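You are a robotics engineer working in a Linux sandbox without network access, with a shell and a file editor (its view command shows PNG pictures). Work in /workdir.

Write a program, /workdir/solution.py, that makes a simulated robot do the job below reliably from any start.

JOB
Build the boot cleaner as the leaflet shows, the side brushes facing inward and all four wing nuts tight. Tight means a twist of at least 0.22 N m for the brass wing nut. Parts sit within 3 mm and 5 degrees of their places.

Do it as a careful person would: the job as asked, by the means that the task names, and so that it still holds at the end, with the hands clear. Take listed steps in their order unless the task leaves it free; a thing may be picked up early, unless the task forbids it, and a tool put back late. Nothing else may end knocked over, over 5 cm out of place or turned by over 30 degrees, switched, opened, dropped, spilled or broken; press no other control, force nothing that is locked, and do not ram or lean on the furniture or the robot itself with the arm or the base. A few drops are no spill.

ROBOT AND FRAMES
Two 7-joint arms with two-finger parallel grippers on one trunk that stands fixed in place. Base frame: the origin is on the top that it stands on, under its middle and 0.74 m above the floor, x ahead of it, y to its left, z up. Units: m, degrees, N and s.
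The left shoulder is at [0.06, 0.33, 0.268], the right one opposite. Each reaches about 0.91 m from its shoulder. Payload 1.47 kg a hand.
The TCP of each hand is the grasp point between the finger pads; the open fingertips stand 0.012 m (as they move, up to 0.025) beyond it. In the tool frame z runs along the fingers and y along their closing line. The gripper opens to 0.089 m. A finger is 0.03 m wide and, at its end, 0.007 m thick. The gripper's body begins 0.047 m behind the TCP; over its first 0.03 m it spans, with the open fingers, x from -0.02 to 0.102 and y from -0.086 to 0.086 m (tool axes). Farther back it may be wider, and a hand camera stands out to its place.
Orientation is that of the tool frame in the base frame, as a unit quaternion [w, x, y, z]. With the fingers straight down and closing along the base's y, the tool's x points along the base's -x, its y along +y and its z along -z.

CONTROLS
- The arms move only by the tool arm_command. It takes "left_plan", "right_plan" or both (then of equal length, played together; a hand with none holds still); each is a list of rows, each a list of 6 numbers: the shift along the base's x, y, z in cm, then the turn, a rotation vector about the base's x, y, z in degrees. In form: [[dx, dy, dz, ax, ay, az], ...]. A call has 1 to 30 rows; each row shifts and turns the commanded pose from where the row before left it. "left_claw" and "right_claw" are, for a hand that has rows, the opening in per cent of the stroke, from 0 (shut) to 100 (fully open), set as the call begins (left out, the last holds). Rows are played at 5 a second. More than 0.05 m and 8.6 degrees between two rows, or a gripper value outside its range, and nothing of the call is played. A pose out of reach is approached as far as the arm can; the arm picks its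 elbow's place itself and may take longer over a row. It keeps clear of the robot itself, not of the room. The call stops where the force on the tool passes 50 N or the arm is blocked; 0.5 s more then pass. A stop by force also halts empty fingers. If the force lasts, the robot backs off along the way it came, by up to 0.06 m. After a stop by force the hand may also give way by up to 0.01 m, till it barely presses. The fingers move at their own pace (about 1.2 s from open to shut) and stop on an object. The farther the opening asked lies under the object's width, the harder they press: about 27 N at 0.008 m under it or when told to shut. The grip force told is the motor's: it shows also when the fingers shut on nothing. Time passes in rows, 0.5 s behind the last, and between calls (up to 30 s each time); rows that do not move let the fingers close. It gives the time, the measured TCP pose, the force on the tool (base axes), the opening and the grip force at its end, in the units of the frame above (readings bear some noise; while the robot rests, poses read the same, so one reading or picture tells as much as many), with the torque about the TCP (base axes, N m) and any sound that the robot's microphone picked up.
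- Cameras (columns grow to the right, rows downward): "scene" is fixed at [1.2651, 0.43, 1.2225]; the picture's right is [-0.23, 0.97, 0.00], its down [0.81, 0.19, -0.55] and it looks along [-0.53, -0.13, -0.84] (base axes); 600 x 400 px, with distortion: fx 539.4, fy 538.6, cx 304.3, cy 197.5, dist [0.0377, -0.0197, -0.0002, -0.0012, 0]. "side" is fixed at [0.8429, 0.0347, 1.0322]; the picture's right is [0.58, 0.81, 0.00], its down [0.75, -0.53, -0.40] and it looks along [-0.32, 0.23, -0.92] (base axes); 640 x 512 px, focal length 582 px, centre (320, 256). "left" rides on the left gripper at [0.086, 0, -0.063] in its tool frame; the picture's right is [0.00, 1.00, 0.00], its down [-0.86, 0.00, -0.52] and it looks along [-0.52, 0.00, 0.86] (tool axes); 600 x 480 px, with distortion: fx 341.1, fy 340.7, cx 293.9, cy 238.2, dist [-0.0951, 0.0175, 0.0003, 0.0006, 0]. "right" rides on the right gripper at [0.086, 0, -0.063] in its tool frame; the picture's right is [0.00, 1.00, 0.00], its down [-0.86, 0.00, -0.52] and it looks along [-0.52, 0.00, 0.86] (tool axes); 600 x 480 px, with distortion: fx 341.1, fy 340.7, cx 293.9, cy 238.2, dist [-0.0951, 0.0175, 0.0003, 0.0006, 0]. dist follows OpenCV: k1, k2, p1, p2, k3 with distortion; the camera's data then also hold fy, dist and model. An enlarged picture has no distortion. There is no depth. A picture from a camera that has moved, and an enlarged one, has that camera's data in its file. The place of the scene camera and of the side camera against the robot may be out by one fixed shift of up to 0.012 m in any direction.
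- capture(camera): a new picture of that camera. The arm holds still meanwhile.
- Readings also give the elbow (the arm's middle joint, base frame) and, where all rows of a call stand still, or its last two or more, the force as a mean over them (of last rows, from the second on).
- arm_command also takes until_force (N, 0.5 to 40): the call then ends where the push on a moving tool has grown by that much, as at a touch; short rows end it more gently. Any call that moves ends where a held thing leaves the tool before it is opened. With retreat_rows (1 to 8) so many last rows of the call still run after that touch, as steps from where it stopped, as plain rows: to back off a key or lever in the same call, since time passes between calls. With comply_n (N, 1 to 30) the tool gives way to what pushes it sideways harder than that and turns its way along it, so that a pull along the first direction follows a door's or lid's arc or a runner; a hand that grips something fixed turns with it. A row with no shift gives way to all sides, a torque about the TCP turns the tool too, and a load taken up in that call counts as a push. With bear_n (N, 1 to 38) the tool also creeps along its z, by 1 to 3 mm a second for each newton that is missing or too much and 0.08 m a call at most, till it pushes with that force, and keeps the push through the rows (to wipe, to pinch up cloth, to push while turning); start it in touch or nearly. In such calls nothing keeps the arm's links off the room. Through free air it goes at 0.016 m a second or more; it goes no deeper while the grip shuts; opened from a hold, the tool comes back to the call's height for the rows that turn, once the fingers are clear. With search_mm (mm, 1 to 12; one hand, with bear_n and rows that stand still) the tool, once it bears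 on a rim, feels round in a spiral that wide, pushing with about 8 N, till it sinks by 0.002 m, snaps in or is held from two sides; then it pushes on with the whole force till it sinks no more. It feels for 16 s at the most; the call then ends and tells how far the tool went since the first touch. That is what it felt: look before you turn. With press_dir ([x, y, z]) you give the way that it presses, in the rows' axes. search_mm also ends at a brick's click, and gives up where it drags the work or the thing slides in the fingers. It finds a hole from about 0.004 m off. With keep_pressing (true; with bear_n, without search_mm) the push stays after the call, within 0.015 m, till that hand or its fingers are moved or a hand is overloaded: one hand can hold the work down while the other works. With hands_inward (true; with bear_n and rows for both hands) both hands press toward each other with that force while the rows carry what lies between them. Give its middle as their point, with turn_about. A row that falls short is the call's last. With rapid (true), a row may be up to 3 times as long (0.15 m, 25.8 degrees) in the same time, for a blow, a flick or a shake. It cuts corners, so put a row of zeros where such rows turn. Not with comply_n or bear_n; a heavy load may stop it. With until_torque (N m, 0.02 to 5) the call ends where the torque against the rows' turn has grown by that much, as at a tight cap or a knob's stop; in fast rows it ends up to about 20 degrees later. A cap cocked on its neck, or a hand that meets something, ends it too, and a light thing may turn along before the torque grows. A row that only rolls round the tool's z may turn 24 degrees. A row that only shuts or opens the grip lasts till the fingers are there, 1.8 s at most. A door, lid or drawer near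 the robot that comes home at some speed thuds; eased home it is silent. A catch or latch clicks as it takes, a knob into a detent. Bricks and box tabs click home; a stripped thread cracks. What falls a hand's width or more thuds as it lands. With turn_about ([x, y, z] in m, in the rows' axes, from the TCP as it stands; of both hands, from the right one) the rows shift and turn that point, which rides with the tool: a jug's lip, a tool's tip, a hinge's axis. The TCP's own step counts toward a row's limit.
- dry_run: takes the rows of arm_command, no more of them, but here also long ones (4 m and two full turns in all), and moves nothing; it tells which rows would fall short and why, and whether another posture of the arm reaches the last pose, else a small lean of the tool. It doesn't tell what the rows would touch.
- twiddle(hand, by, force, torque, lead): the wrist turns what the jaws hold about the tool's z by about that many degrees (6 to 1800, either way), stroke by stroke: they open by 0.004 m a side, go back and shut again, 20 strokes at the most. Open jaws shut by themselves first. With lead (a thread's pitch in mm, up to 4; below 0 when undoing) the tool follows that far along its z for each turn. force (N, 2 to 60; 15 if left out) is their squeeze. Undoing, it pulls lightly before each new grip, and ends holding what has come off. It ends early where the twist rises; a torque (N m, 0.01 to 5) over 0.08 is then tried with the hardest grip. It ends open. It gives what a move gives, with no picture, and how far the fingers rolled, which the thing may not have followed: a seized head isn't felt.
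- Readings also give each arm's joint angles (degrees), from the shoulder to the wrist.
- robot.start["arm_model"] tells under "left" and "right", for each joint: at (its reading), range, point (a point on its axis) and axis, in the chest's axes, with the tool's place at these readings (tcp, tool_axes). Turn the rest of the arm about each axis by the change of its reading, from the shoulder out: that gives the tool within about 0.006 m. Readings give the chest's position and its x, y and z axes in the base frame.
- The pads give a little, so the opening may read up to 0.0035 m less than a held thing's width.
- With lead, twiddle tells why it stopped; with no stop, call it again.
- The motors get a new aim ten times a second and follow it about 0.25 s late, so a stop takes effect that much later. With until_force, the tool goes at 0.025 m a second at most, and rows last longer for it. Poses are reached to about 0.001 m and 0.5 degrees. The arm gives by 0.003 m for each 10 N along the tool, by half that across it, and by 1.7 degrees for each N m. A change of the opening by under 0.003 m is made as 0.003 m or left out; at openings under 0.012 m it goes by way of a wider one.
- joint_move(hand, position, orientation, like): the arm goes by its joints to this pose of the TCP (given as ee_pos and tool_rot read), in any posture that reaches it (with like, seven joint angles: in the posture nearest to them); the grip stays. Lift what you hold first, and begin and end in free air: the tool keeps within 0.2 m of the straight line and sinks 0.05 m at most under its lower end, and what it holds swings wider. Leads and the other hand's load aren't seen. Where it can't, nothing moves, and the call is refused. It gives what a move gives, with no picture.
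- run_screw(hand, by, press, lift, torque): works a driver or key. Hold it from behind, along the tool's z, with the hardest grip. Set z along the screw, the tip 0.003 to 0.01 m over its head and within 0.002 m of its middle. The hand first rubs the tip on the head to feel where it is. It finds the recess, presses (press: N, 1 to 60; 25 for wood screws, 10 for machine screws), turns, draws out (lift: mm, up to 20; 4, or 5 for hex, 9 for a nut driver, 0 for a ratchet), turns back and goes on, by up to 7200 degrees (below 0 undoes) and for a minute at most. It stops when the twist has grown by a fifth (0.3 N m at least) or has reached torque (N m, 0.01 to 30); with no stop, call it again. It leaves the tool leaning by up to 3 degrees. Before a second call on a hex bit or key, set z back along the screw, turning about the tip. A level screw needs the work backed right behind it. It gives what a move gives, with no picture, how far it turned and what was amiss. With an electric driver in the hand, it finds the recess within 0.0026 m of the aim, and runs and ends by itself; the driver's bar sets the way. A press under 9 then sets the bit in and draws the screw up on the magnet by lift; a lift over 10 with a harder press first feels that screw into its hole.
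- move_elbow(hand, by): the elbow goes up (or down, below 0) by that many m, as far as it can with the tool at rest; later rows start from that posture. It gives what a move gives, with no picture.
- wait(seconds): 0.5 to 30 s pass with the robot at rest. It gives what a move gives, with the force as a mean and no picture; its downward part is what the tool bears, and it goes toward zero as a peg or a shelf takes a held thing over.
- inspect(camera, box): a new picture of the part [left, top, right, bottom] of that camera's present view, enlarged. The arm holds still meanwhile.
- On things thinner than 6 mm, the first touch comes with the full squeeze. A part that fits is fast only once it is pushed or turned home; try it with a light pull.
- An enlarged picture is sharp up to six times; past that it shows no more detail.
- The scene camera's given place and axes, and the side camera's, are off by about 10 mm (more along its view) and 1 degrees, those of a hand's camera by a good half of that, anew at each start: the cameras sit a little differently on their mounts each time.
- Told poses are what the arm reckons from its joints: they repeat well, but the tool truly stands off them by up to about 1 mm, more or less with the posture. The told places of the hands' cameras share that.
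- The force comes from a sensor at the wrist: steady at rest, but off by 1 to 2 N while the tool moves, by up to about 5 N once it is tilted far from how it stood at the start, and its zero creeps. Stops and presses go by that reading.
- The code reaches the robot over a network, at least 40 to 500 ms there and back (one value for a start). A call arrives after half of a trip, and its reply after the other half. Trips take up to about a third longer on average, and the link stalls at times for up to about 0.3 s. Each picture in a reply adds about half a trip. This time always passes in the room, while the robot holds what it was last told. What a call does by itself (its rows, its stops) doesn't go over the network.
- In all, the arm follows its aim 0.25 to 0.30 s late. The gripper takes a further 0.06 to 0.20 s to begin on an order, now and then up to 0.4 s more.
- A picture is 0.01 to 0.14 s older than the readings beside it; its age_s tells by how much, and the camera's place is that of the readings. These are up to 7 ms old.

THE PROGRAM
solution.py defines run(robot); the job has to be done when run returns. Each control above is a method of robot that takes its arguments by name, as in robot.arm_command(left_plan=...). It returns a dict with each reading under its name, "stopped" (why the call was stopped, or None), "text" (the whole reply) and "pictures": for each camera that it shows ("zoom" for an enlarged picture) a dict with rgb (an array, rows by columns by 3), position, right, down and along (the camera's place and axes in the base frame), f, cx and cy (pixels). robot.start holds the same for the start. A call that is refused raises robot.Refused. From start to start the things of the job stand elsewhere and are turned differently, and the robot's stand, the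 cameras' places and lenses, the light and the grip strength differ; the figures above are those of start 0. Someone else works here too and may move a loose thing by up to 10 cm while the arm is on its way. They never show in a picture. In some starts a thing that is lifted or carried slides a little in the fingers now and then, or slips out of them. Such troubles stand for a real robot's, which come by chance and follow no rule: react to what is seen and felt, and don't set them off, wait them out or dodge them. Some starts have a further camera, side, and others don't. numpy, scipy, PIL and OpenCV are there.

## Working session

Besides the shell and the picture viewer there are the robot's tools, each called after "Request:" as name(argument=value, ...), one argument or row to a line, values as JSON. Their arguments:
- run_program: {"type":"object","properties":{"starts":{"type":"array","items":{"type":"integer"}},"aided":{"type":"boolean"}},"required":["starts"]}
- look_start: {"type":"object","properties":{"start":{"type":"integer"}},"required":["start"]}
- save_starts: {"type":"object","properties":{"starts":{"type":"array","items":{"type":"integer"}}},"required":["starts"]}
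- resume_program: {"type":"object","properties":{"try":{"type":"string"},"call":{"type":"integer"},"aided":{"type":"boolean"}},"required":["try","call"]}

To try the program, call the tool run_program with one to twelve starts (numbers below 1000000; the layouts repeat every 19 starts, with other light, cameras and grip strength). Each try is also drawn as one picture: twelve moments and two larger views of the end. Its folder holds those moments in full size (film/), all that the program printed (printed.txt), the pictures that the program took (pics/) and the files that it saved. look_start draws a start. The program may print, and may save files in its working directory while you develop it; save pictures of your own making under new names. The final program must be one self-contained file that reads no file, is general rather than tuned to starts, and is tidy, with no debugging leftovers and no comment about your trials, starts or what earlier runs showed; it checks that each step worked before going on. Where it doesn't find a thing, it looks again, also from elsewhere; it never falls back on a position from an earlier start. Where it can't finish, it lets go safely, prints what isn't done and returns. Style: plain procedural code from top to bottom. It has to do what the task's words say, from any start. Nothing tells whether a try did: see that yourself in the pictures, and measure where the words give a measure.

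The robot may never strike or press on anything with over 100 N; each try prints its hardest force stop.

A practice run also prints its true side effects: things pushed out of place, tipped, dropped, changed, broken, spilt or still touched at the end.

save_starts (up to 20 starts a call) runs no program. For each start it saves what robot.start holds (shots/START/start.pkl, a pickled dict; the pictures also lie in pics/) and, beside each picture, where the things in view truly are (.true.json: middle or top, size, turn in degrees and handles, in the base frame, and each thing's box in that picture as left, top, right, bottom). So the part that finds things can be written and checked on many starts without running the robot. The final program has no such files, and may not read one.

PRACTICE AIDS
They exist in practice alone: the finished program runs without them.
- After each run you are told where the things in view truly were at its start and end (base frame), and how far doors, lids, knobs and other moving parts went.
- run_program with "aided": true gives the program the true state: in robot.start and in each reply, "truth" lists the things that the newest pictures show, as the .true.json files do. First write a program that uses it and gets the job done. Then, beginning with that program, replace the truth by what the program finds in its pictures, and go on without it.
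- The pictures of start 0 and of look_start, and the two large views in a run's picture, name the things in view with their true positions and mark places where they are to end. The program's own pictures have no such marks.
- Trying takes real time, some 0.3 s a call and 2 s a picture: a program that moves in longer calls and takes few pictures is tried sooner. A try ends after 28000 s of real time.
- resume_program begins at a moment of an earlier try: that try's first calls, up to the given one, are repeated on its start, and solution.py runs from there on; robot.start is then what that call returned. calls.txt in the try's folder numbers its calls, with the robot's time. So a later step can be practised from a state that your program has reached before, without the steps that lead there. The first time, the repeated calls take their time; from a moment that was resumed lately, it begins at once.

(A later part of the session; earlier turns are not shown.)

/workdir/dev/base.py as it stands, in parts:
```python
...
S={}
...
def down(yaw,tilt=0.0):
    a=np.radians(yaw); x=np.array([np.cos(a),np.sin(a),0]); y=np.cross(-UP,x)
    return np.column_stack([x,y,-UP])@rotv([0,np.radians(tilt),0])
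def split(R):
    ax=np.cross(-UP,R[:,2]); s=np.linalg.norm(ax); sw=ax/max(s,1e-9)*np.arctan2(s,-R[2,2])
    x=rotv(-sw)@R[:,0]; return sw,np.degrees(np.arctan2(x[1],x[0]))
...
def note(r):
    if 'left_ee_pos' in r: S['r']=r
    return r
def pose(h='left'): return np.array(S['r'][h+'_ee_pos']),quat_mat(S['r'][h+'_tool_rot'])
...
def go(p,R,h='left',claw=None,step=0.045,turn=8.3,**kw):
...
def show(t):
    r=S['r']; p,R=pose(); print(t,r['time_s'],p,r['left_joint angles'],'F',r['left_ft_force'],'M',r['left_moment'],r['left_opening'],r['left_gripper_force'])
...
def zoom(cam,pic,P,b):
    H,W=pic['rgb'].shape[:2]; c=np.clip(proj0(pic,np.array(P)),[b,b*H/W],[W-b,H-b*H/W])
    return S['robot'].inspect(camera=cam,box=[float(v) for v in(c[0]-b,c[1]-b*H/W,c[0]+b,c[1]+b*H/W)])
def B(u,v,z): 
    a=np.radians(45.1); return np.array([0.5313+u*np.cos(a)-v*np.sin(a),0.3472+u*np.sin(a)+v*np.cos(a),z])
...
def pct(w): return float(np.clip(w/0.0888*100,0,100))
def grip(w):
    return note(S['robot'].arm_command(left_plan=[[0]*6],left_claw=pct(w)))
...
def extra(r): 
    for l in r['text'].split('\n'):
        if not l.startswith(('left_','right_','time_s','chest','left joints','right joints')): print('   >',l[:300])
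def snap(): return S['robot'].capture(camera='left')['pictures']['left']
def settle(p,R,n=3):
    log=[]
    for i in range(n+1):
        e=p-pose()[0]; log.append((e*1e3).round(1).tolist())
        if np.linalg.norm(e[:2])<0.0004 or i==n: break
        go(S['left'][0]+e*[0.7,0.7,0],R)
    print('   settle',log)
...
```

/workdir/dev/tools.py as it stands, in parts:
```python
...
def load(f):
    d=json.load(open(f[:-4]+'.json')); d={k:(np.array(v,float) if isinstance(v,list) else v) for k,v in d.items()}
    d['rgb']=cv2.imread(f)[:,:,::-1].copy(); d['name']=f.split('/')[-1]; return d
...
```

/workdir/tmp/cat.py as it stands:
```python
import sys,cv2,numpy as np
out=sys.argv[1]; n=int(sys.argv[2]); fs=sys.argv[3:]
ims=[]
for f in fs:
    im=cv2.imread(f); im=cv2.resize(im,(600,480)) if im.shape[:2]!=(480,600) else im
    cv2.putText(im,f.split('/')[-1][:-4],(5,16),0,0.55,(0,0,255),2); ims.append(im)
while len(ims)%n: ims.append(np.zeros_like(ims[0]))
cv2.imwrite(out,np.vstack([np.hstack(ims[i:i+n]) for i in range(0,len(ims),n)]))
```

```bash
cd /workdir; grep -v "^ *>.*stops" runs/012_start2/printed.txt | cut -c1-200 | sed -n 8,70p; python3 tmp/cat.py tmp/a.png 2 $(ls runs/012_start2/pics/*.png | tail -4)
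```

```text
 rest [ 0.00038789  0.00041235 -0.00067049]
flipped {'name': 'brass wing nut', 'centre': [0.653, 0.242, 0.02], 'size': [0.04, 0.017, 0.021], 'yaw': 138.0, 'tilt': 0, 'foot_top_z': [0.009, 0.03]}
   settle [[-0.2, -0.3, -51.0]]
at 169.3 [0.6526 0.2419 0.0429] [1.6, 38.1, 8.2, 95.2, -6.8, 47.4, 60.8] F [0.3, -0.2, 0.4] M [0.03, 0.05, 0.0] 0.0561 0.1
grip 171.6 [0.6527 0.242  0.0432] [1.6, 38.1, 8.2, 95.2, -6.8, 47.4, 60.8] F [-0.8, 0.1, 2.9] M [0.03, 0.06, 0.0] 0.04 22.3
  elbow 1.1 None [4.7, -4.7, 8.6, 126.9, 0.9, 57.7, 87.8] [ 0.0004 -0.0004  0.0001] []
   settle [[-0.8, 0.4, -5.0], [-0.4, 0.6, -4.5], [0.7, -0.8, -4.4], [0.7, 0.3, -4.0]]
above 183.4 [0.4827 0.228  0.1638] [4.7, -2.1, 8.8, 130.4, 0.5, 51.5, 88.2] F [0.5, -0.1, 0.2] M [0.02, 0.08, 0.0] 0.04 22.1
stopped stopped in row 1 (left hand): the force on the tool changed by as much as was asked; the commanded pose now lies on the row's line, as far along as the tool got
down 184.8 [0.4827 0.2274 0.1549] [4.8, -1.2, 8.8, 131.1, 0.4, 50.0, 88.3] F [1.3, -2.4, -1.1] M [-0.01, 0.04, 0.0] 0.04 22.9
 rest [-0.00072415 -0.00092232 -0.00493647]
turn 187.4 [0.4833 0.2291 0.1542] [6.6, -1.1, 6.9, 131.2, 0.0, 49.8, -91.3] F [-0.9, 2.2, 4.9] M [0.01, 0.15, 0.04] 0.04 22.9
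 rest [-0.00012415  0.00077768 -0.00563647]
back 190.7 [0.483  0.2285 0.1525] [5.0, -1.0, 8.3, 131.3, 0.5, 49.6, 88.2] F [0.5, 0.0, 0.5] M [0.01, 0.08, 0.0] 0.0539 0.0
turn 194.2 [0.483 0.228 0.152] [6.8, -1.0, 6.9, 131.4, -0.1, 49.4, -91.0] F [0.5, -0.1, 0.3] M [0.0, 0.09, 0.01] 0.04 27.8
 rest [-0.00042415 -0.00032232 -0.00783647]
back 197.6 [0.483  0.2284 0.1519] [5.3, -0.9, 8.0, 131.3, 0.6, 49.5, 88.3] F [0.6, 0.0, 0.3] M [0.0, 0.09, 0.0] 0.0539 0.0
turn 201.1 [0.4829 0.2281 0.1514] [6.9, -0.9, 6.8, 131.5, -0.2, 49.2, -91.0] F [0.6, 0.0, 0.2] M [0.0, 0.11, 0.01] 0.04 22.6
 rest [-0.00052415 -0.00022232 -0.00843647]
back 204.4 [0.483  0.2284 0.1511] [5.6, -0.7, 7.9, 131.2, 0.0, 49.7, 88.9] F [0.3, -0.1, 0.3] M [0.03, 0.06, 0.0] 0.0539 0.1
turn 208.0 [0.4833 0.228  0.1504] [7.0, -0.9, 6.6, 131.6, -0.2, 49.0, -90.9] F [0.3, 0.1, 0.4] M [0.0, 0.08, 0.01] 0.04 22.2
 rest [-0.00012415 -0.00032232 -0.00943647]
back 211.3 [0.4832 0.2282 0.1501] [5.8, -0.6, 7.7, 131.3, 0.0, 49.5, 88.9] F [0.7, -0.4, 0.6] M [0.05, 0.1, 0.0] 0.0539 0.0
turn 215.2 [0.4832 0.2283 0.1495] [7.0, -0.8, 6.6, 131.6, 0.0, 48.9, -91.2] F [-0.6, -0.1, 0.4] M [0.03, -0.1, 0.0] 0.04 28.0
 rest [-2.24146546e-04 -2.23206146e-05 -1.03364654e-02]
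back 218.5 [0.4832 0.2283 0.1491] [5.9, -0.6, 7.5, 131.5, 0.5, 49.0, 88.6] F [0.7, -0.1, 0.5] M [0.03, 0.11, 0.0] 0.0539 0.0
turn 222.1 [0.4831 0.2283 0.1487] [7.0, -0.7, 6.6, 131.7, -0.2, 48.8, -91.2] F [0.5, -0.2, 0.2] M [0.04, 0.1, 0.04] 0.04 22.4
 rest [-3.24146546e-04 -2.23206146e-05 -1.11364654e-02]
back 225.4 [0.4827 0.2285 0.1485] [6.0, -0.5, 7.4, 131.4, 0.4, 49.2, 88.3] F [0.6, -0.2, 0.4] M [0.03, 0.09, 0.01] 0.0539 0.0
turn 229.3 [0.4831 0.2282 0.1485] [6.9, -0.7, 6.7, 131.8, -0.1, 48.7, -91.6] F [-0.8, -0.4, 3.2] M [0.06, 0.1, 0.04] 0.04 22.2
 rest [-0.00032415 -0.00012232 -0.01133647]
back 232.6 [0.4831 0.2283 0.1476] [6.0, -0.4, 7.4, 131.5, 0.5, 48.9, 88.3] F [0.6, -0.4, 0.4] M [0.06, 0.09, 0.0] 0.0539 0.0
turn 236.2 [0.4832 0.2284 0.1471] [6.9, -0.5, 6.7, 131.7, -0.3, 48.6, -91.3] F [0.9, -0.3, 0.2] M [0.01, -0.1, 0.01] 0.04 27.5
 rest [-2.24146546e-04  7.76793854e-05 -1.27364654e-02]
back 239.5 [0.483  0.2286 0.1466] [6.3, -0.3, 7.2, 131.5, 0.1, 48.9, 88.7] F [0.6, -0.4, 0.3] M [0.06, 0.09, 0.0] 0.0539 0.0
turn 243.5 [0.4829 0.2281 0.146 ] [6.9, -0.5, 6.7, 131.9, -0.2, 48.3, -90.9] F [-0.5, -0.2, 1.0] M [0.03, 0.04, 0.03] 0.04 22.7
 rest [-0.00052415 -0.00022232 -0.01383647]
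back 246.8 [0.483  0.2282 0.1459] [6.3, -0.3, 7.1, 131.8, 0.4, 48.5, 88.5] F [0.7, -0.4, 0.2] M [0.05, 0.1, 0.0] 0.0539 0.1
turn 250.4 [0.483  0.2281 0.1454] [6.9, -0.3, 6.6, 131.9, -0.2, 48.2, -91.2] F [0.9, -0.2, 0.3] M [0.05, 0.12, -0.01] 0.04 27.7
 rest [-0.00042415 -0.00022232 -0.01443647]
back 254.0 [0.4836 0.228  0.1451] [6.5, -0.1, 7.0, 131.7, 0.1, 48.4, 88.8] F [0.6, -0.5, 0.2] M [0.06, 0.09, 0.0] 0.0539 0.0
turn 257.9 [0.483  0.2284 0.1444] [7.0, -0.3, 6.5, 132.1, -0.1, 48.0, -91.5] F [0.2, -0.4, 0.5] M [0.07, 0.07, 0.02] 0.04 22.4
 rest [-4.24146546e-04  7.76793854e-05 -1.54364654e-02]
back 261.3 [0.4825 0.2287 0.1442] [6.6, -0.2, 6.8, 132.0, 0.2, 48.3, 88.7] F [0.4, -0.3, 0.1] M [0.04, 0.06, 0.0] 0.0539 0.1
turn 265.1 [0.4832 0.2279 0.1436] [6.9, -0.2, 6.7, 132.1, -0.2, 47.8, -90.6] F [0.1, -0.1, 0.6] M [0.06, 0.09, -0.08] 0.04 28.2
 rest [-0.00022415 -0.00042232 -0.01623647]
   > stopped in row 11 (left hand): the torque grew by the amount asked; the commanded pose is now the measured one
back 269.0 [0.4836 0.2282 0.1433] [6.7, 0.1, 6.7, 131.8, 0.3, 48.2, 89.0] F [0.5, -0.2, 0.3] M [0.03, 0.08, 0.0] 0.0539 0.1
step 271.4 [0.4833 0.2282 0.1433] [6.7, 0.1, 6.7, 131.8, 0.3, 48.3, 79.4] F [0.3, -0.6, 0.2] M [0.05, 0.08, 0.27] 0.04 22.4
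step 272.4 [0.4835 0.2284 0.1432] [6.7, 0.1, 6.7, 131.7, 0.2, 48.3, 69.2] F [0.3, -0.3, 0.2] M [0.05, 0.04, 0.26] 0.04 22.7
step 273.5 [0.4833 0.2281 0.1432] [6.7, 0.1, 6.8, 131.7, 0.1, 48.4, 59.1] F [-0.2, 0.5, 0.8] M [0.05, 0.06, 0.11] 0.0397 26.2
step 275.1 [0.4831 0.228  0.1432] [6.8, 0.1, 6.8, 131.7, 0.0, 48.5, 49.0] F [0.9, 0.0, 0.2] M [-0.01, 0.03, -0.16] 0.0375 26.2
step 276.0 [0.483  0.228  0.1433] [6.8, 0.1, 6.8, 131.7, -0.1, 48.5, 39.1] F [0.0, 0.1, 0.6] M [0.04, 0.08, -0.21] 0.0344 18.2
step 277.6 [0.4831 0.2282 0.1434] [6.8, 0.2, 6.8, 131.5, -0.2, 48.7, 29.3] F [0.5, -0.2, 0.3] M [0.02, 0.08, 0.01] 0.0304 0.0
   > stopped in row 1 (left hand): the held thing left the tool; the commanded pose is now the measured one
step 278.5 [0.4832 0.2281 0.1436] [6.8, 0.1, 6.9, 131.6, -0.3, 48.6, 19.2] F [0.5, -0.3, 0.4] M [0.05, 0.08, 0.0] 0.0304 0.1
step 279.5 [0.4832 0.2281 0.1435] [6.8, 0.1, 6.9, 131.6, -0.4, 48.6, 9.6] F [0.4, -0.2, 0.3] M [0.03, 0.07, 0.01] 0.0304 0.1
step 280.4 [0.4833 0.2281 0.1435] [6.8, 0.1, 6.9, 131.6, -0.5, 48.5, -0.4] F [0.4, 0.0, 0.4] M [0.0, 0.07, 0.01] 0.0304 0.0
step 281.3 [0.4834 0.2281 0.1435] [6.8, 0.1, 6.9, 131.7, -0.5, 48.4, -10.4] F [0.5, -0.3, 0.4] M [0.05, 0.08, 0.01] 0.0304 0.0
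step 282.2 [0.4834 0.2281 0.1435] [6.8, 0.0, 6.9, 131.8, -0.6, 48.3, -20.3] F [0.3, -0.4, 0.5] M [0.07, 0.05, 0.01] 0.0304 0.0
step 283.1 [0.4835 0.2281 0.1434] [6.8, 0.0, 6.9, 131.8, -0.6, 48.1, -30.1] F [0.4, -0.2, 0.3] M [0.03, 0.07, 0.0] 0.0304 0.1
step 284.1 [0.4822 0.2279 0.1435] [6.8, -0.2, 6.9, 132.1, -0.6, 48.0, -40.2] F [0.6, -0.2, 0.3] M [0.03, 0.09, 0.0] 0.0304 0.0
step 285.0 [0.4831 0.2281 0.1434] [6.8, -0.1, 6.9, 132.1, -0.6, 47.9, -50.3] F [0.8, 0.1, 0.2] M [0.04, 0.07, 0.04] 0.0316 2.6
```

View /workdir/tmp/a.png

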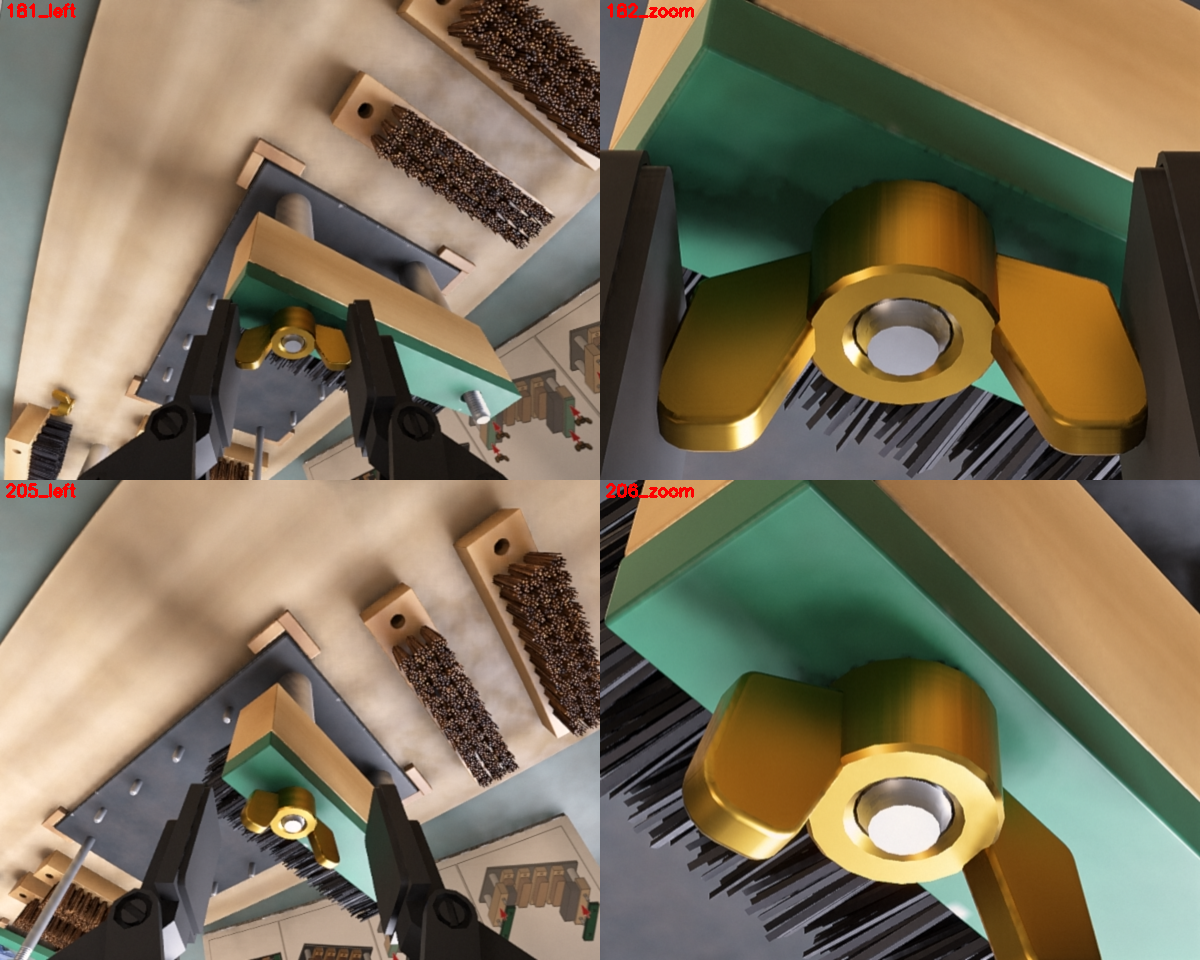

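```bash
cd /workdir; tail -3 runs/012_start2/calls.txt; cp dev/base.py solution.py; cat >> solution.py <<'E'

def nut():
    r2=S['robot'].capture(camera='left'); t=[t for t in r2.get('truth',[]) if 'nut' in t['name'] and t['centre'][2]>0.1]; print('   ',t); return t
def run(robot):
    S['robot']=robot; r=note(robot.wait(seconds=0.5)); S['left']=pose(); show('start')
    t=nut()
    if not t: return
    yaw=t[0]['yaw']; yaw=40+(yaw-40+90)%180-90; R=down(yaw)
    p=B(-.118,-.05,0.116+0.004+0.025)
    go(p+[0,0,0.04],R,claw=pct(0.03)); settle(p,R); q=S['left'][0]; go([q[0],q[1],p[2]],R,until_force=5); show('at'); grip(0.007); show('grip'); nut()
    for k in range(24):
        r=note(robot.arm_command(left_plan=[[0,0,0,0,0,-4]])); m1=r['left_moment'][2]; extra(r)
        r=note(robot.wait(seconds=1.5)); print(k,'yaw',round(split(pose()[1])[1],1),'M',m1,r['left_moment'][2],r['left_opening'],r['left_gripper_force'],r['left_ft_force'])
        if k%2: nut()
        if r['left_moment'][2]>1.2: break
    grip(0.03); pic=snap(); zoom('left',pic,B(-.118,-.05,0.12),70)
    r=note(robot.arm_command(left_plan=[[0,0,3,0,0,0]]*2))
E
```

```text
171 290.7 s capture
172 290.9 s inspect
173 292.1 s arm_command
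```

Request:
resume_program(
  try="012_start2",
  call=173,
  aided=true,
)

```text
start 2: the program ran to its end; ended at 386 s after 73 calls; force stops 0; side effects: none; picture: runs/013_start2/film.png
truly, at the start (base frame, m): sole brush middle [0.385, 0.223, 0.03], turned 45.0 degrees; sole brush middle [0.342, 0.179, 0.03], turned 45.0 degrees; sole brush middle [0.654, 0.491, 0.03], turned 45.0 degrees; sole brush middle [0.698, 0.535, 0.03], turned 45.0 degrees; side brush middle [0.291, 0.128, 0.029], turned 45.0 degrees; top rail middle [0.243, 0.08, 0.021], turned 45.0 degrees; side brush middle [0.853, 0.458, 0.029], turned 137.0 degrees; top rail middle [0.797, 0.634, 0.021], turned 45.0 degrees; spacer sleeve middle [0.476, 0.101, 0.034], turned -11.0 degrees; spacer sleeve middle [0.609, 0.26, 0.034], turned -88.0 degrees; spacer sleeve middle [0.58, 0.215, 0.034], turned 40.0 degrees; spacer sleeve middle [0.792, 0.486, 0.034], turned -124.0 degrees; brass wing nut middle [0.425, 0.013, 0.017], turned 40.0 degrees; brass wing nut middle [0.512, 0.063, 0.017], turned 43.0 degrees; brass wing nut middle [0.535, 0.144, 0.017], turned 165.0 degrees; brass wing nut middle [0.77, 0.385, 0.017], turned 51.0 degrees
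truly, at the end (base frame, m): sole brush middle [0.385, 0.223, 0.03], turned 45.0 degrees; sole brush middle [0.342, 0.179, 0.03], turned 45.0 degrees; sole brush middle [0.654, 0.491, 0.03], turned 45.0 degrees; sole brush middle [0.698, 0.535, 0.03], turned 45.0 degrees; side brush middle [0.458, 0.273, 0.087], turned 44.0 degrees; top rail middle [0.448, 0.263, 0.111], turned 45.0 degrees; side brush middle [0.853, 0.458, 0.029], turned 137.0 degrees; top rail middle [0.797, 0.634, 0.021], turned 45.0 degrees; spacer sleeve middle [0.476, 0.101, 0.034], turned -11.0 degrees; spacer sleeve middle [0.482, 0.228, 0.042], turned 51.0 degrees; spacer sleeve middle [0.792, 0.486, 0.034], turned -124.0 degrees; brass wing nut middle [0.425, 0.013, 0.017], turned 40.0 degrees; brass wing nut middle [0.512, 0.063, 0.017], turned 43.0 degrees; brass wing nut middle [0.482, 0.228, 0.126], turned 63.0 degrees; brass wing nut middle [0.771, 0.385, 0.017], turned 51.0 degrees; boot cleaner base middle [0.531, 0.346, 0.069], turned 45.0 degrees
 0.4, 0.5]
5 yaw 99.2 M 0.37 0.2 0.0167 27.9 [0.4, 0.3, 0.7]
    [{'name': 'brass wing nut', 'centre': [0.482, 0.228, 0.126], 'size': [0.04, 0.017, 0.021], 'yaw': 122.0, 'tilt': 0, 'foot_top_z': [0.116, 0.137]}]
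6 yaw 95.5 M 0.45 0.33 0.0167 28.5 [0.2, 0.1, 0.5]
7 yaw 91.3 M 0.5 0.16 0.017 28.3 [0.5, -0.4, 0.2]
    [{'name': 'brass wing nut', 'centre': [0.482, 0.228, 0.126], 'size': [0.04, 0.017, 0.021], 'yaw': 115.0, 'tilt': 0, 'foot_top_z': [0.116, 0.137]}]
8 yaw 87.7 M 0.43 0.35 0.017 28.1 [0.4, 0.4, 0.7]
9 yaw 83.5 M 0.51 0.28 0.017 27.5 [0.2, -0.6, 0.7]
    [{'name': 'brass wing nut', 'centre': [0.482, 0.228, 0.126], 'size': [0.04, 0.017, 0.021], 'yaw': 107.0, 'tilt': 0, 'foot_top_z': [0.116, 0.137]}]
10 yaw 79.9 M 0.79 0.44 0.017 27.9 [0.3, -0.3, 0.3]
11 yaw 75.9 M 0.82 0.61 0.017 28.1 [0.0, -0.2, 0.6]
    [{'name': 'brass wing nut', 'centre': [0.482, 0.228, 0.126], 'size': [0.04, 0.017, 0.021], 'yaw': 100.0, 'tilt': 0, 'foot_top_z': [0.116, 0.137]}]
12 yaw 71.8 M 0.78 0.64 0.0177 27.8 [-0.1, 3.4, 0.8]
13 yaw 68.1 M 0.94 0.67 0.0177 28.0 [0.2, 3.5, 0.8]
    [{'name': 'brass wing nut', 'centre': [0.482, 0.228, 0.126], 'size': [0.04, 0.017, 0.021], 'yaw': 92.0, 'tilt': 0, 'foot_top_z': [0.116, 0.137]}]
14 yaw 64.1 M 0.92 0.64 0.0177 28.1 [0.0, 4.3, 0.4]
15 yaw 60.3 M 1.16 0.63 0.0177 27.9 [0.4, 2.9, 0.2]
    [{'name': 'brass wing nut', 'centre': [0.482, 0.228, 0.126], 'size': [0.04, 0.017, 0.021], 'yaw': 84.0, 'tilt': 0, 'foot_top_z': [0.116, 0.137]}]
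16 yaw 56.5 M 1.15 0.81 0.0177 27.5 [0.2, 4.6, 0.8]
17 yaw 52.7 M 1.16 0.9 0.0183 27.4 [0.0, 2.5, 0.4]
    [{'name': 'brass wing nut', 'centre': [0.482, 0.228, 0.126], 'size': [0.04, 0.017, 0.021], 'yaw': 78.0, 'tilt': 0, 'foot_top_z': [0.116, 0.137]}]
18 yaw 48.8 M 1.23 0.92 0.0195 27.6 [-0.3, 2.5, 0.8]
19 yaw 44.7 M 1.14 0.97 0.0205 27.0 [0.6, -0.8, 0.6]
    [{'name': 'brass wing nut', 'centre': [0.482, 0.228, 0.126], 'size': [0.04, 0.017, 0.021], 'yaw': 73.0, 'tilt': 0, 'foot_top_z': [0.116, 0.137]}]
20 yaw 40.7 M 1.45 0.99 0.0211 26.8 [0.6, -0.4, 0.7]
21 yaw 36.7 M 1.45 1.01 0.0223 27.5 [0.8, -0.1, 0.3]
    [{'name': 'brass wing nut', 'centre': [0.482, 0.228, 0.126], 'size': [0.04, 0.017, 0.021], 'yaw': 68.0, 'tilt': 0, 'foot_top_z': [0.116, 0.137]}]
22 yaw 32.8 M 1.0 0.94 0.0229 28.3 [-2.0, 1.4, 1.0]
23 yaw 28.4 M 0.94 0.92 0.0236 27.7 [-3.5, 0.3, 1.4]
    [{'name': 'brass wing nut', 'centre': [0.482, 0.228, 0.126], 'size': [0.04, 0.017, 0.021], 'yaw': 63.0, 'tilt': 0, 'foot_top_z': [0.116, 0.137]}]
```

```bash
cd /workdir; head -24 runs/013_start2/printed.txt | cut -c1-200; grep -i -c "sound\|crack" runs/013_start2/printed.txt
```

```text
start 290.4 [0.4832 0.2285 0.2073] [6.9, -5.3, 6.6, 126.4, 0.4, 58.7, -71.5] F [0.2, -0.5, 0.3] M [0.07, 0.03, 0.0] 0.0561 0.2
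    [{'name': 'brass wing nut', 'centre': [0.482, 0.228, 0.126], 'size': [0.04, 0.017, 0.021], 'yaw': 123.0, 'tilt': 0, 'foot_top_z': [0.116, 0.137]}]
   settle [[0.3, 0.3, -38.8], [0.6, 0.2, -38.5], [-0.8, -1.1, -38.3], [0.4, 0.3, -38.3]]
at 301.7 [0.4832 0.2281 0.1435] [-0.3, 0.0, 13.8, 131.8, -0.1, 48.2, 136.6] F [0.4, -0.2, 0.3] M [0.03, 0.05, 0.01] 0.0301 0.0
grip 303.2 [0.4832 0.2282 0.1437] [-0.3, 0.0, 13.8, 131.8, -0.1, 48.2, 136.7] F [-0.1, 0.0, 0.8] M [0.03, 0.07, 0.07] 0.0167 27.5
    [{'name': 'brass wing nut', 'centre': [0.482, 0.228, 0.126], 'size': [0.04, 0.017, 0.021], 'yaw': 123.0, 'tilt': 0, 'foot_top_z': [0.116, 0.137]}]
0 yaw 119.3 M 0.16 0.08 0.0167 26.8 [-0.5, 0.5, 1.3]
1 yaw 115.3 M 0.14 0.08 0.0167 27.7 [0.3, -0.4, 0.4]
    [{'name': 'brass wing nut', 'centre': [0.482, 0.228, 0.126], 'size': [0.04, 0.017, 0.021], 'yaw': 123.0, 'tilt': 0, 'foot_top_z': [0.116, 0.137]}]
2 yaw 111.1 M 0.17 0.03 0.0167 27.5 [0.3, -0.1, 0.4]
3 yaw 107.2 M 0.13 0.03 0.0167 27.5 [1.1, -0.7, 0.4]
    [{'name': 'brass wing nut', 'centre': [0.482, 0.228, 0.126], 'size': [0.04, 0.017, 0.021], 'yaw': 123.0, 'tilt': 0, 'foot_top_z': [0.116, 0.137]}]
4 yaw 102.9 M 0.1 0.06 0.0167 27.9 [0.6, 0.4, 0.5]
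5 yaw 99.2 M 0.37 0.2 0.0167 27.9 [0.4, 0.3, 0.7]
    [{'name': 'brass wing nut', 'centre': [0.482, 0.228, 0.126], 'size': [0.04, 0.017, 0.021], 'yaw': 122.0, 'tilt': 0, 'foot_top_z': [0.116, 0.137]}]
6 yaw 95.5 M 0.45 0.33 0.0167 28.5 [0.2, 0.1, 0.5]
7 yaw 91.3 M 0.5 0.16 0.017 28.3 [0.5, -0.4, 0.2]
    [{'name': 'brass wing nut', 'centre': [0.482, 0.228, 0.126], 'size': [0.04, 0.017, 0.021], 'yaw': 115.0, 'tilt': 0, 'foot_top_z': [0.116, 0.137]}]
8 yaw 87.7 M 0.43 0.35 0.017 28.1 [0.4, 0.4, 0.7]
9 yaw 83.5 M 0.51 0.28 0.017 27.5 [0.2, -0.6, 0.7]
    [{'name': 'brass wing nut', 'centre': [0.482, 0.228, 0.126], 'size': [0.04, 0.017, 0.021], 'yaw': 107.0, 'tilt': 0, 'foot_top_z': [0.116, 0.137]}]
10 yaw 79.9 M 0.79 0.44 0.017 27.9 [0.3, -0.3, 0.3]
11 yaw 75.9 M 0.82 0.61 0.017 28.1 [0.0, -0.2, 0.6]
    [{'name': 'brass wing nut', 'centre': [0.482, 0.228, 0.126], 'size': [0.04, 0.017, 0.021], 'yaw': 100.0, 'tilt': 0, 'foot_top_z': [0.116, 0.137]}]
0
```

```bash
cd /workdir; cat dev/m2.py; python3 - <<'E'
import pickle,numpy as np
np.set_printoptions(precision=4,suppress=True,linewidth=200)
for s in range(19):
    d=pickle.load(open(f'shots/{s}/start.pkl','rb'))
    print(s,d['left_ee_pos'],np.round(d['left_tool_rot'],2),d['left_joint angles'][6],d['right_ee_pos'],np.round(d['right_tool_rot'],2),list(d['pictures']),np.round(d['pictures']['scene']['position'],2), d['left_opening'])
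m=d['arm_model']['left']
for k,v in m.items(): print(k,np.array(v))
print(d['left_joint angles'],d['chest position'],d['chest axes'])
print({k:(v if k!='rgb' else v.shape) for k,v in d['pictures']['left'].items()})
print(d['text'])
E
python3 tmp/cat.py tmp/a.png 4 shots/{0,1,3,5,6,9,11,13,14,16,17,18}/pics/000_scene.png
```

```text
from tools import *
P='/workdir/runs/005_start2/pics/'
pics=[load(P+f'{k:03d}_zoom.png') for k in (9,10,18,19,26,27,34,35,42,43,50,51,58,59,66,67)]
P='/workdir/runs/004_start2/pics/'
pics+=[load(P+f'{k:03d}_zoom.png') for k in (50,52,62,64,73,74,75,76,85,86,87,88)]
names='tx ty tz wx wy wz X Y Z yaw L W su sv sh sr tr pu1 pu2 pv ph pr ptr'.split()
x=np.array([-.0002,-.0046,-.007,.0055,.0027,-.0027,.5312,.3472,.017,0.788,.135,.078,.118,.05,.1115,.004,.003,.025,.075,.064,.012,.003,.0016])
def model(x,i,pic):
    m=x[:6]; R=rotv([0,0,x[9]]); c=x[6:9]; eye=(campose(pic,m)[0]-c)@R
    L,W,su,sv,sh,sr,tr,pu1,pu2,pv,ph,pr,ptr=x[10:]
    E=[seg([-L+.03,s*W,0],[L-.03,s*W,0],20) for s in(1,-1) if s*eye[1]<W+0.0 or 1]+[seg([s*L,-W+.03,0],[s*L,W-.03,0],10) for s in(1,-1)]
    for a in(1,-1):
        for b in(1,-1):
            E+=[limbs(np.array([a*su,b*sv]),sr,0.005,0.095,eye,10),circ([a*su,b*sv,sh],tr,10)]
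            for pu in(pu1,pu2): E+=[limbs(np.array([a*pu,b*pv]),pr,0.001,0.008,eye,1),circ([a*pu,b*pv,ph],ptr,6)]
    E=np.vstack(E); return m,np.c_[E[:,:3]@R.T+c,E[:,3:]@R.T]
x0=x.copy(); w=np.r_[100,100,300,50,50,50,50,50,1000,100,np.ones(4)*300,3e2,1e4,1e4,3e2,3e2,3e2,1e4,1e4,1e4]
x=fit(pics,model,x,[1.5,1,1,0.7,.7],prior=lambda x:(x-x0)*30)
for n,v in zip(names,x): print(n,round(v,5),end='; ')
pickle.dump(x,open('/workdir/tmp/x1.pkl','wb'))
draw([pics[i] for i in(0,1,3,7,13,20)],model,x,'/workdir/tmp/a.png')

# per view offsets with fixed dims
for i,p in enumerate(pics):
    if i<16 and i%2: continue
    import io,contextlib
    with contextlib.redirect_stdout(io.StringIO()):
        y=fit([p],lambda y,i,pic:model(np.r_[x[:6],x[6:10]+y,x[10:]],i,pic),np.zeros(4),[1.5,1,.7],prior=lambda y:y*[100,100,100,30])
    print(p['name'],(y*1e3).round(2))
0 [0.3338, 0.4169, 0.3581] [0. 0. 1. 0.] 149.8 [0.4618, 0.0318, 0.2728] [0. 0. 1. 0.] ['scene', 'right', 'left', 'side'] [1.27 0.43 1.22] 0.0888
1 [0.3838, 0.4667, 0.3499] [-0.  0.  1. -0.] 145.3 [0.389, 0.0497, 0.3377] [0. 0. 1. 0.] ['scene', 'right', 'left', 'side'] [1.61 0.66 0.86] 0.0888
2 [0.3877, 0.5175, 0.3347] [0. 0. 1. 0.] 141.3 [0.3864, 0.0634, 0.2954] [ 0. -0.  1.  0.] ['scene', 'right', 'left', 'side'] [1.44 0.22 1.11] 0.0887
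3 [0.337, 0.507, 0.3496] [0. 0. 1. 0.] 138.1 [0.4621, 0.0247, 0.3179] [0. 0. 1. 0.] ['scene', 'right', 'left', 'side'] [1.16 0.45 0.87] 0.0889
4 [0.3719, 0.5387, 0.3095] [ 0.  0.  1. -0.] 140.1 [0.4623, 0.0202, 0.2921] [-0.  0.  1. -0.] ['scene', 'right', 'left', 'side'] [1.16 0.57 0.77] 0.0887
5 [0.4471, 0.4592, 0.2947] [0. 0. 1. 0.] 148.7 [0.462, 0.0168, 0.2609] [ 0. -0.  1.  0.] ['scene', 'right', 'left', 'side'] [1.5  0.1  1.07] 0.0889
6 [0.395, 0.4724, 0.3367] [0. 0. 1. 0.] 146.1 [0.3878, 0.0557, 0.3109] [0. 0. 1. 0.] ['scene', 'right', 'left', 'side'] [1.05 0.31 0.95] 0.0888
7 [0.4375, 0.426, 0.3335] [-0. -0.  1.  0.] 159.9 [0.5045, 0.0095, 0.3252] [0. 0. 1. 0.] ['scene', 'right', 'left', 'side'] [1.3  0.49 0.74] 0.0887
8 [0.3859, 0.5109, 0.2958] [-0. -0.  1.  0.] 146.6 [0.3887, 0.0475, 0.2818] [0. 0. 1. 0.] ['scene', 'right', 'left', 'side'] [1.34 0.4  0.69] 0.0888
9 [0.3998, 0.4693, 0.2827] [ 0. -0.  1.  0.] 146.5 [0.3861, 0.0637, 0.3471] [0. 0. 1. 0.] ['scene', 'right', 'left', 'side'] [1.21 0.49 0.83] 0.0888
10 [0.3538, 0.4679, 0.3258] [0. 0. 1. 0.] 141.6 [0.4625, 0.0148, 0.3523] [0. 0. 1. 0.] ['scene', 'right', 'left', 'side'] [1.33 0.45 0.68] 0.0888
11 [0.3447, 0.4252, 0.3536] [0. 0. 1. 0.] 145.0 [0.3904, 0.0337, 0.3537] [0. 0. 1. 0.] ['scene', 'right', 'left', 'side'] [1.49 0.38 1.03] 0.0888
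12 [0.3655, 0.3806, 0.3077] [0. 0. 1. 0.] 152.6 [0.462, 0.0234, 0.2578] [0. 0. 1. 0.] ['scene', 'right', 'left', 'side'] [1.37 0.41 0.71] 0.0888
13 [0.4382, 0.4358, 0.3058] [-0.  0.  1. -0.] 155.5 [0.4632, -0.0038, 0.3443] [0. 0. 1. 0.] ['scene', 'right', 'left', 'side'] [1.5  0.68 0.96] 0.0888
14 [0.4297, 0.4746, 0.2706] [-0.  0.  1. -0.] 146.8 [0.4621, 0.0111, 0.3486] [ 0. -0.  1.  0.] ['scene', 'right', 'left', 'side'] [1.26 0.21 0.76] 0.0888
15 [0.432, 0.4731, 0.2821] [ 0.  0.  1. -0.] 143.6 [0.461, 0.0417, 0.2487] [0. 0. 1. 0.] ['scene', 'right', 'left', 'side'] [1.33 0.32 0.75] 0.0888
16 [0.3992, 0.4617, 0.3534] [0. 0. 1. 0.] 148.0 [0.3874, 0.0554, 0.2794] [0. 0. 1. 0.] ['scene', 'right', 'left', 'side'] [1.27 0.43 1.22] 0.0889
17 [0.3684, 0.4325, 0.307] [-0.  0.  1. -0.] 147.0 [0.4627, 0.0134, 0.2961] [0. 0. 1. 0.] ['scene', 'right', 'left', 'side'] [1.12 0.53 0.87] 0.0888
18 [0.3904, 0.4455, 0.3336] [0. 0. 1. 0.] 150.0 [0.4612, 0.0343, 0.2872] [0. 0. 1. 0.] ['scene', 'right', 'left', 'side'] [1.31 0.32 0.66] 0.0887
at [-49.65 -27.87  23.47 123.51  10.8   82.47 149.96]
range [[-175.  175.]
 [-116.  118.]
 [-175.  175.]
 [  -3.  181.]
 [-175.  175.]
 [ -95.  178.]
 [-175.  175.]]
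point [[ 0.06    0.33    0.    ]
 [ 0.06    0.33    0.    ]
 [-0.0287  0.2256  0.2591]
 [ 0.0148  0.2445  0.2816]
 [ 0.3246  0.4071  0.3123]
 [ 0.3246  0.4071  0.3123]
 [ 0.3903  0.4453  0.2153]]
axis [[ 0.      0.     -1.    ]
 [-0.7622  0.6474  0.    ]
 [ 0.3026  0.3562 -0.884 ]
 [-0.4712  0.8622  0.1862]
 [-0.8579 -0.497   0.1307]
 [-0.5013  0.8653  0.0004]
 [-0.0001 -0.0005  1.    ]]
slides [False False False False False False False]
tcp [0.3903 0.4454 0.0655]
tool_axes [[-1.     -0.0008 -0.0001]
 [-0.0008  1.      0.0005]
 [ 0.0001  0.0005 -1.    ]]
[-49.7, -27.9, 23.5, 123.5, 10.8, 82.5, 150.0] [0.0001, 0.0001, 0.268] [[1.0, 0.0, 0.0], [0.0, 1.0, 0.0], [0.0, 0.0, 1.0]]
{'position': array([0.3039, 0.4452, 0.3969]), 'right': array([ 0.0005,  1.    , -0.0002]), 'down': array([ 0.8562, -0.0004,  0.5167]), 'along': array([ 0.5167, -0.0005, -0.8562]), 'f': 341.1, 'cx': 293.9, 'cy': 238.2, 'fy': 340.7, 'dist': array([-0.0951,  0.0175,  0.0003,  0.0006,  0.    ]), 'model': 'radial', 'age_s': 0.053, 'rgb': (480, 600, 3)}
time_s: 0.0
left_ee_pos: [0.3904, 0.4455, 0.3336]
left_tool_rot: [0.0, 0.0, 1.0, 0.0]
left_ft_force: [0.0, 0.0, 0.1]
left_moment: [-0.01, 0.0, 0.0]
left_opening: 0.0887
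left_gripper_force: 0.1
left_joint angles: [-49.7, -27.9, 23.5, 123.5, 10.8, 82.5, 150.0]
left_elbow: [0.0151, 0.245, 0.5499]
right_ee_pos: [0.4612, 0.0343, 0.2872]
right_tool_rot: [0.0, 0.0, 1.0, 0.0]
right_ft_force: [0.0, 0.1, 0.1]
right_moment: [-0.01, -0.01, 0.0]
right_opening: 0.0887
right_gripper_force: 0.0
right_joint angles: [34.9, 12.7, 8.4, 91.6, -1.9, 75.9, -136.5]
right_elbow: [0.15, -0.258, 0.542]
chest position: [0.0001, 0.0001, 0.268]
chest axes: [[1.0, 0.0, 0.0], [0.0, 1.0, 0.0], [0.0, 0.0, 1.0]]
```

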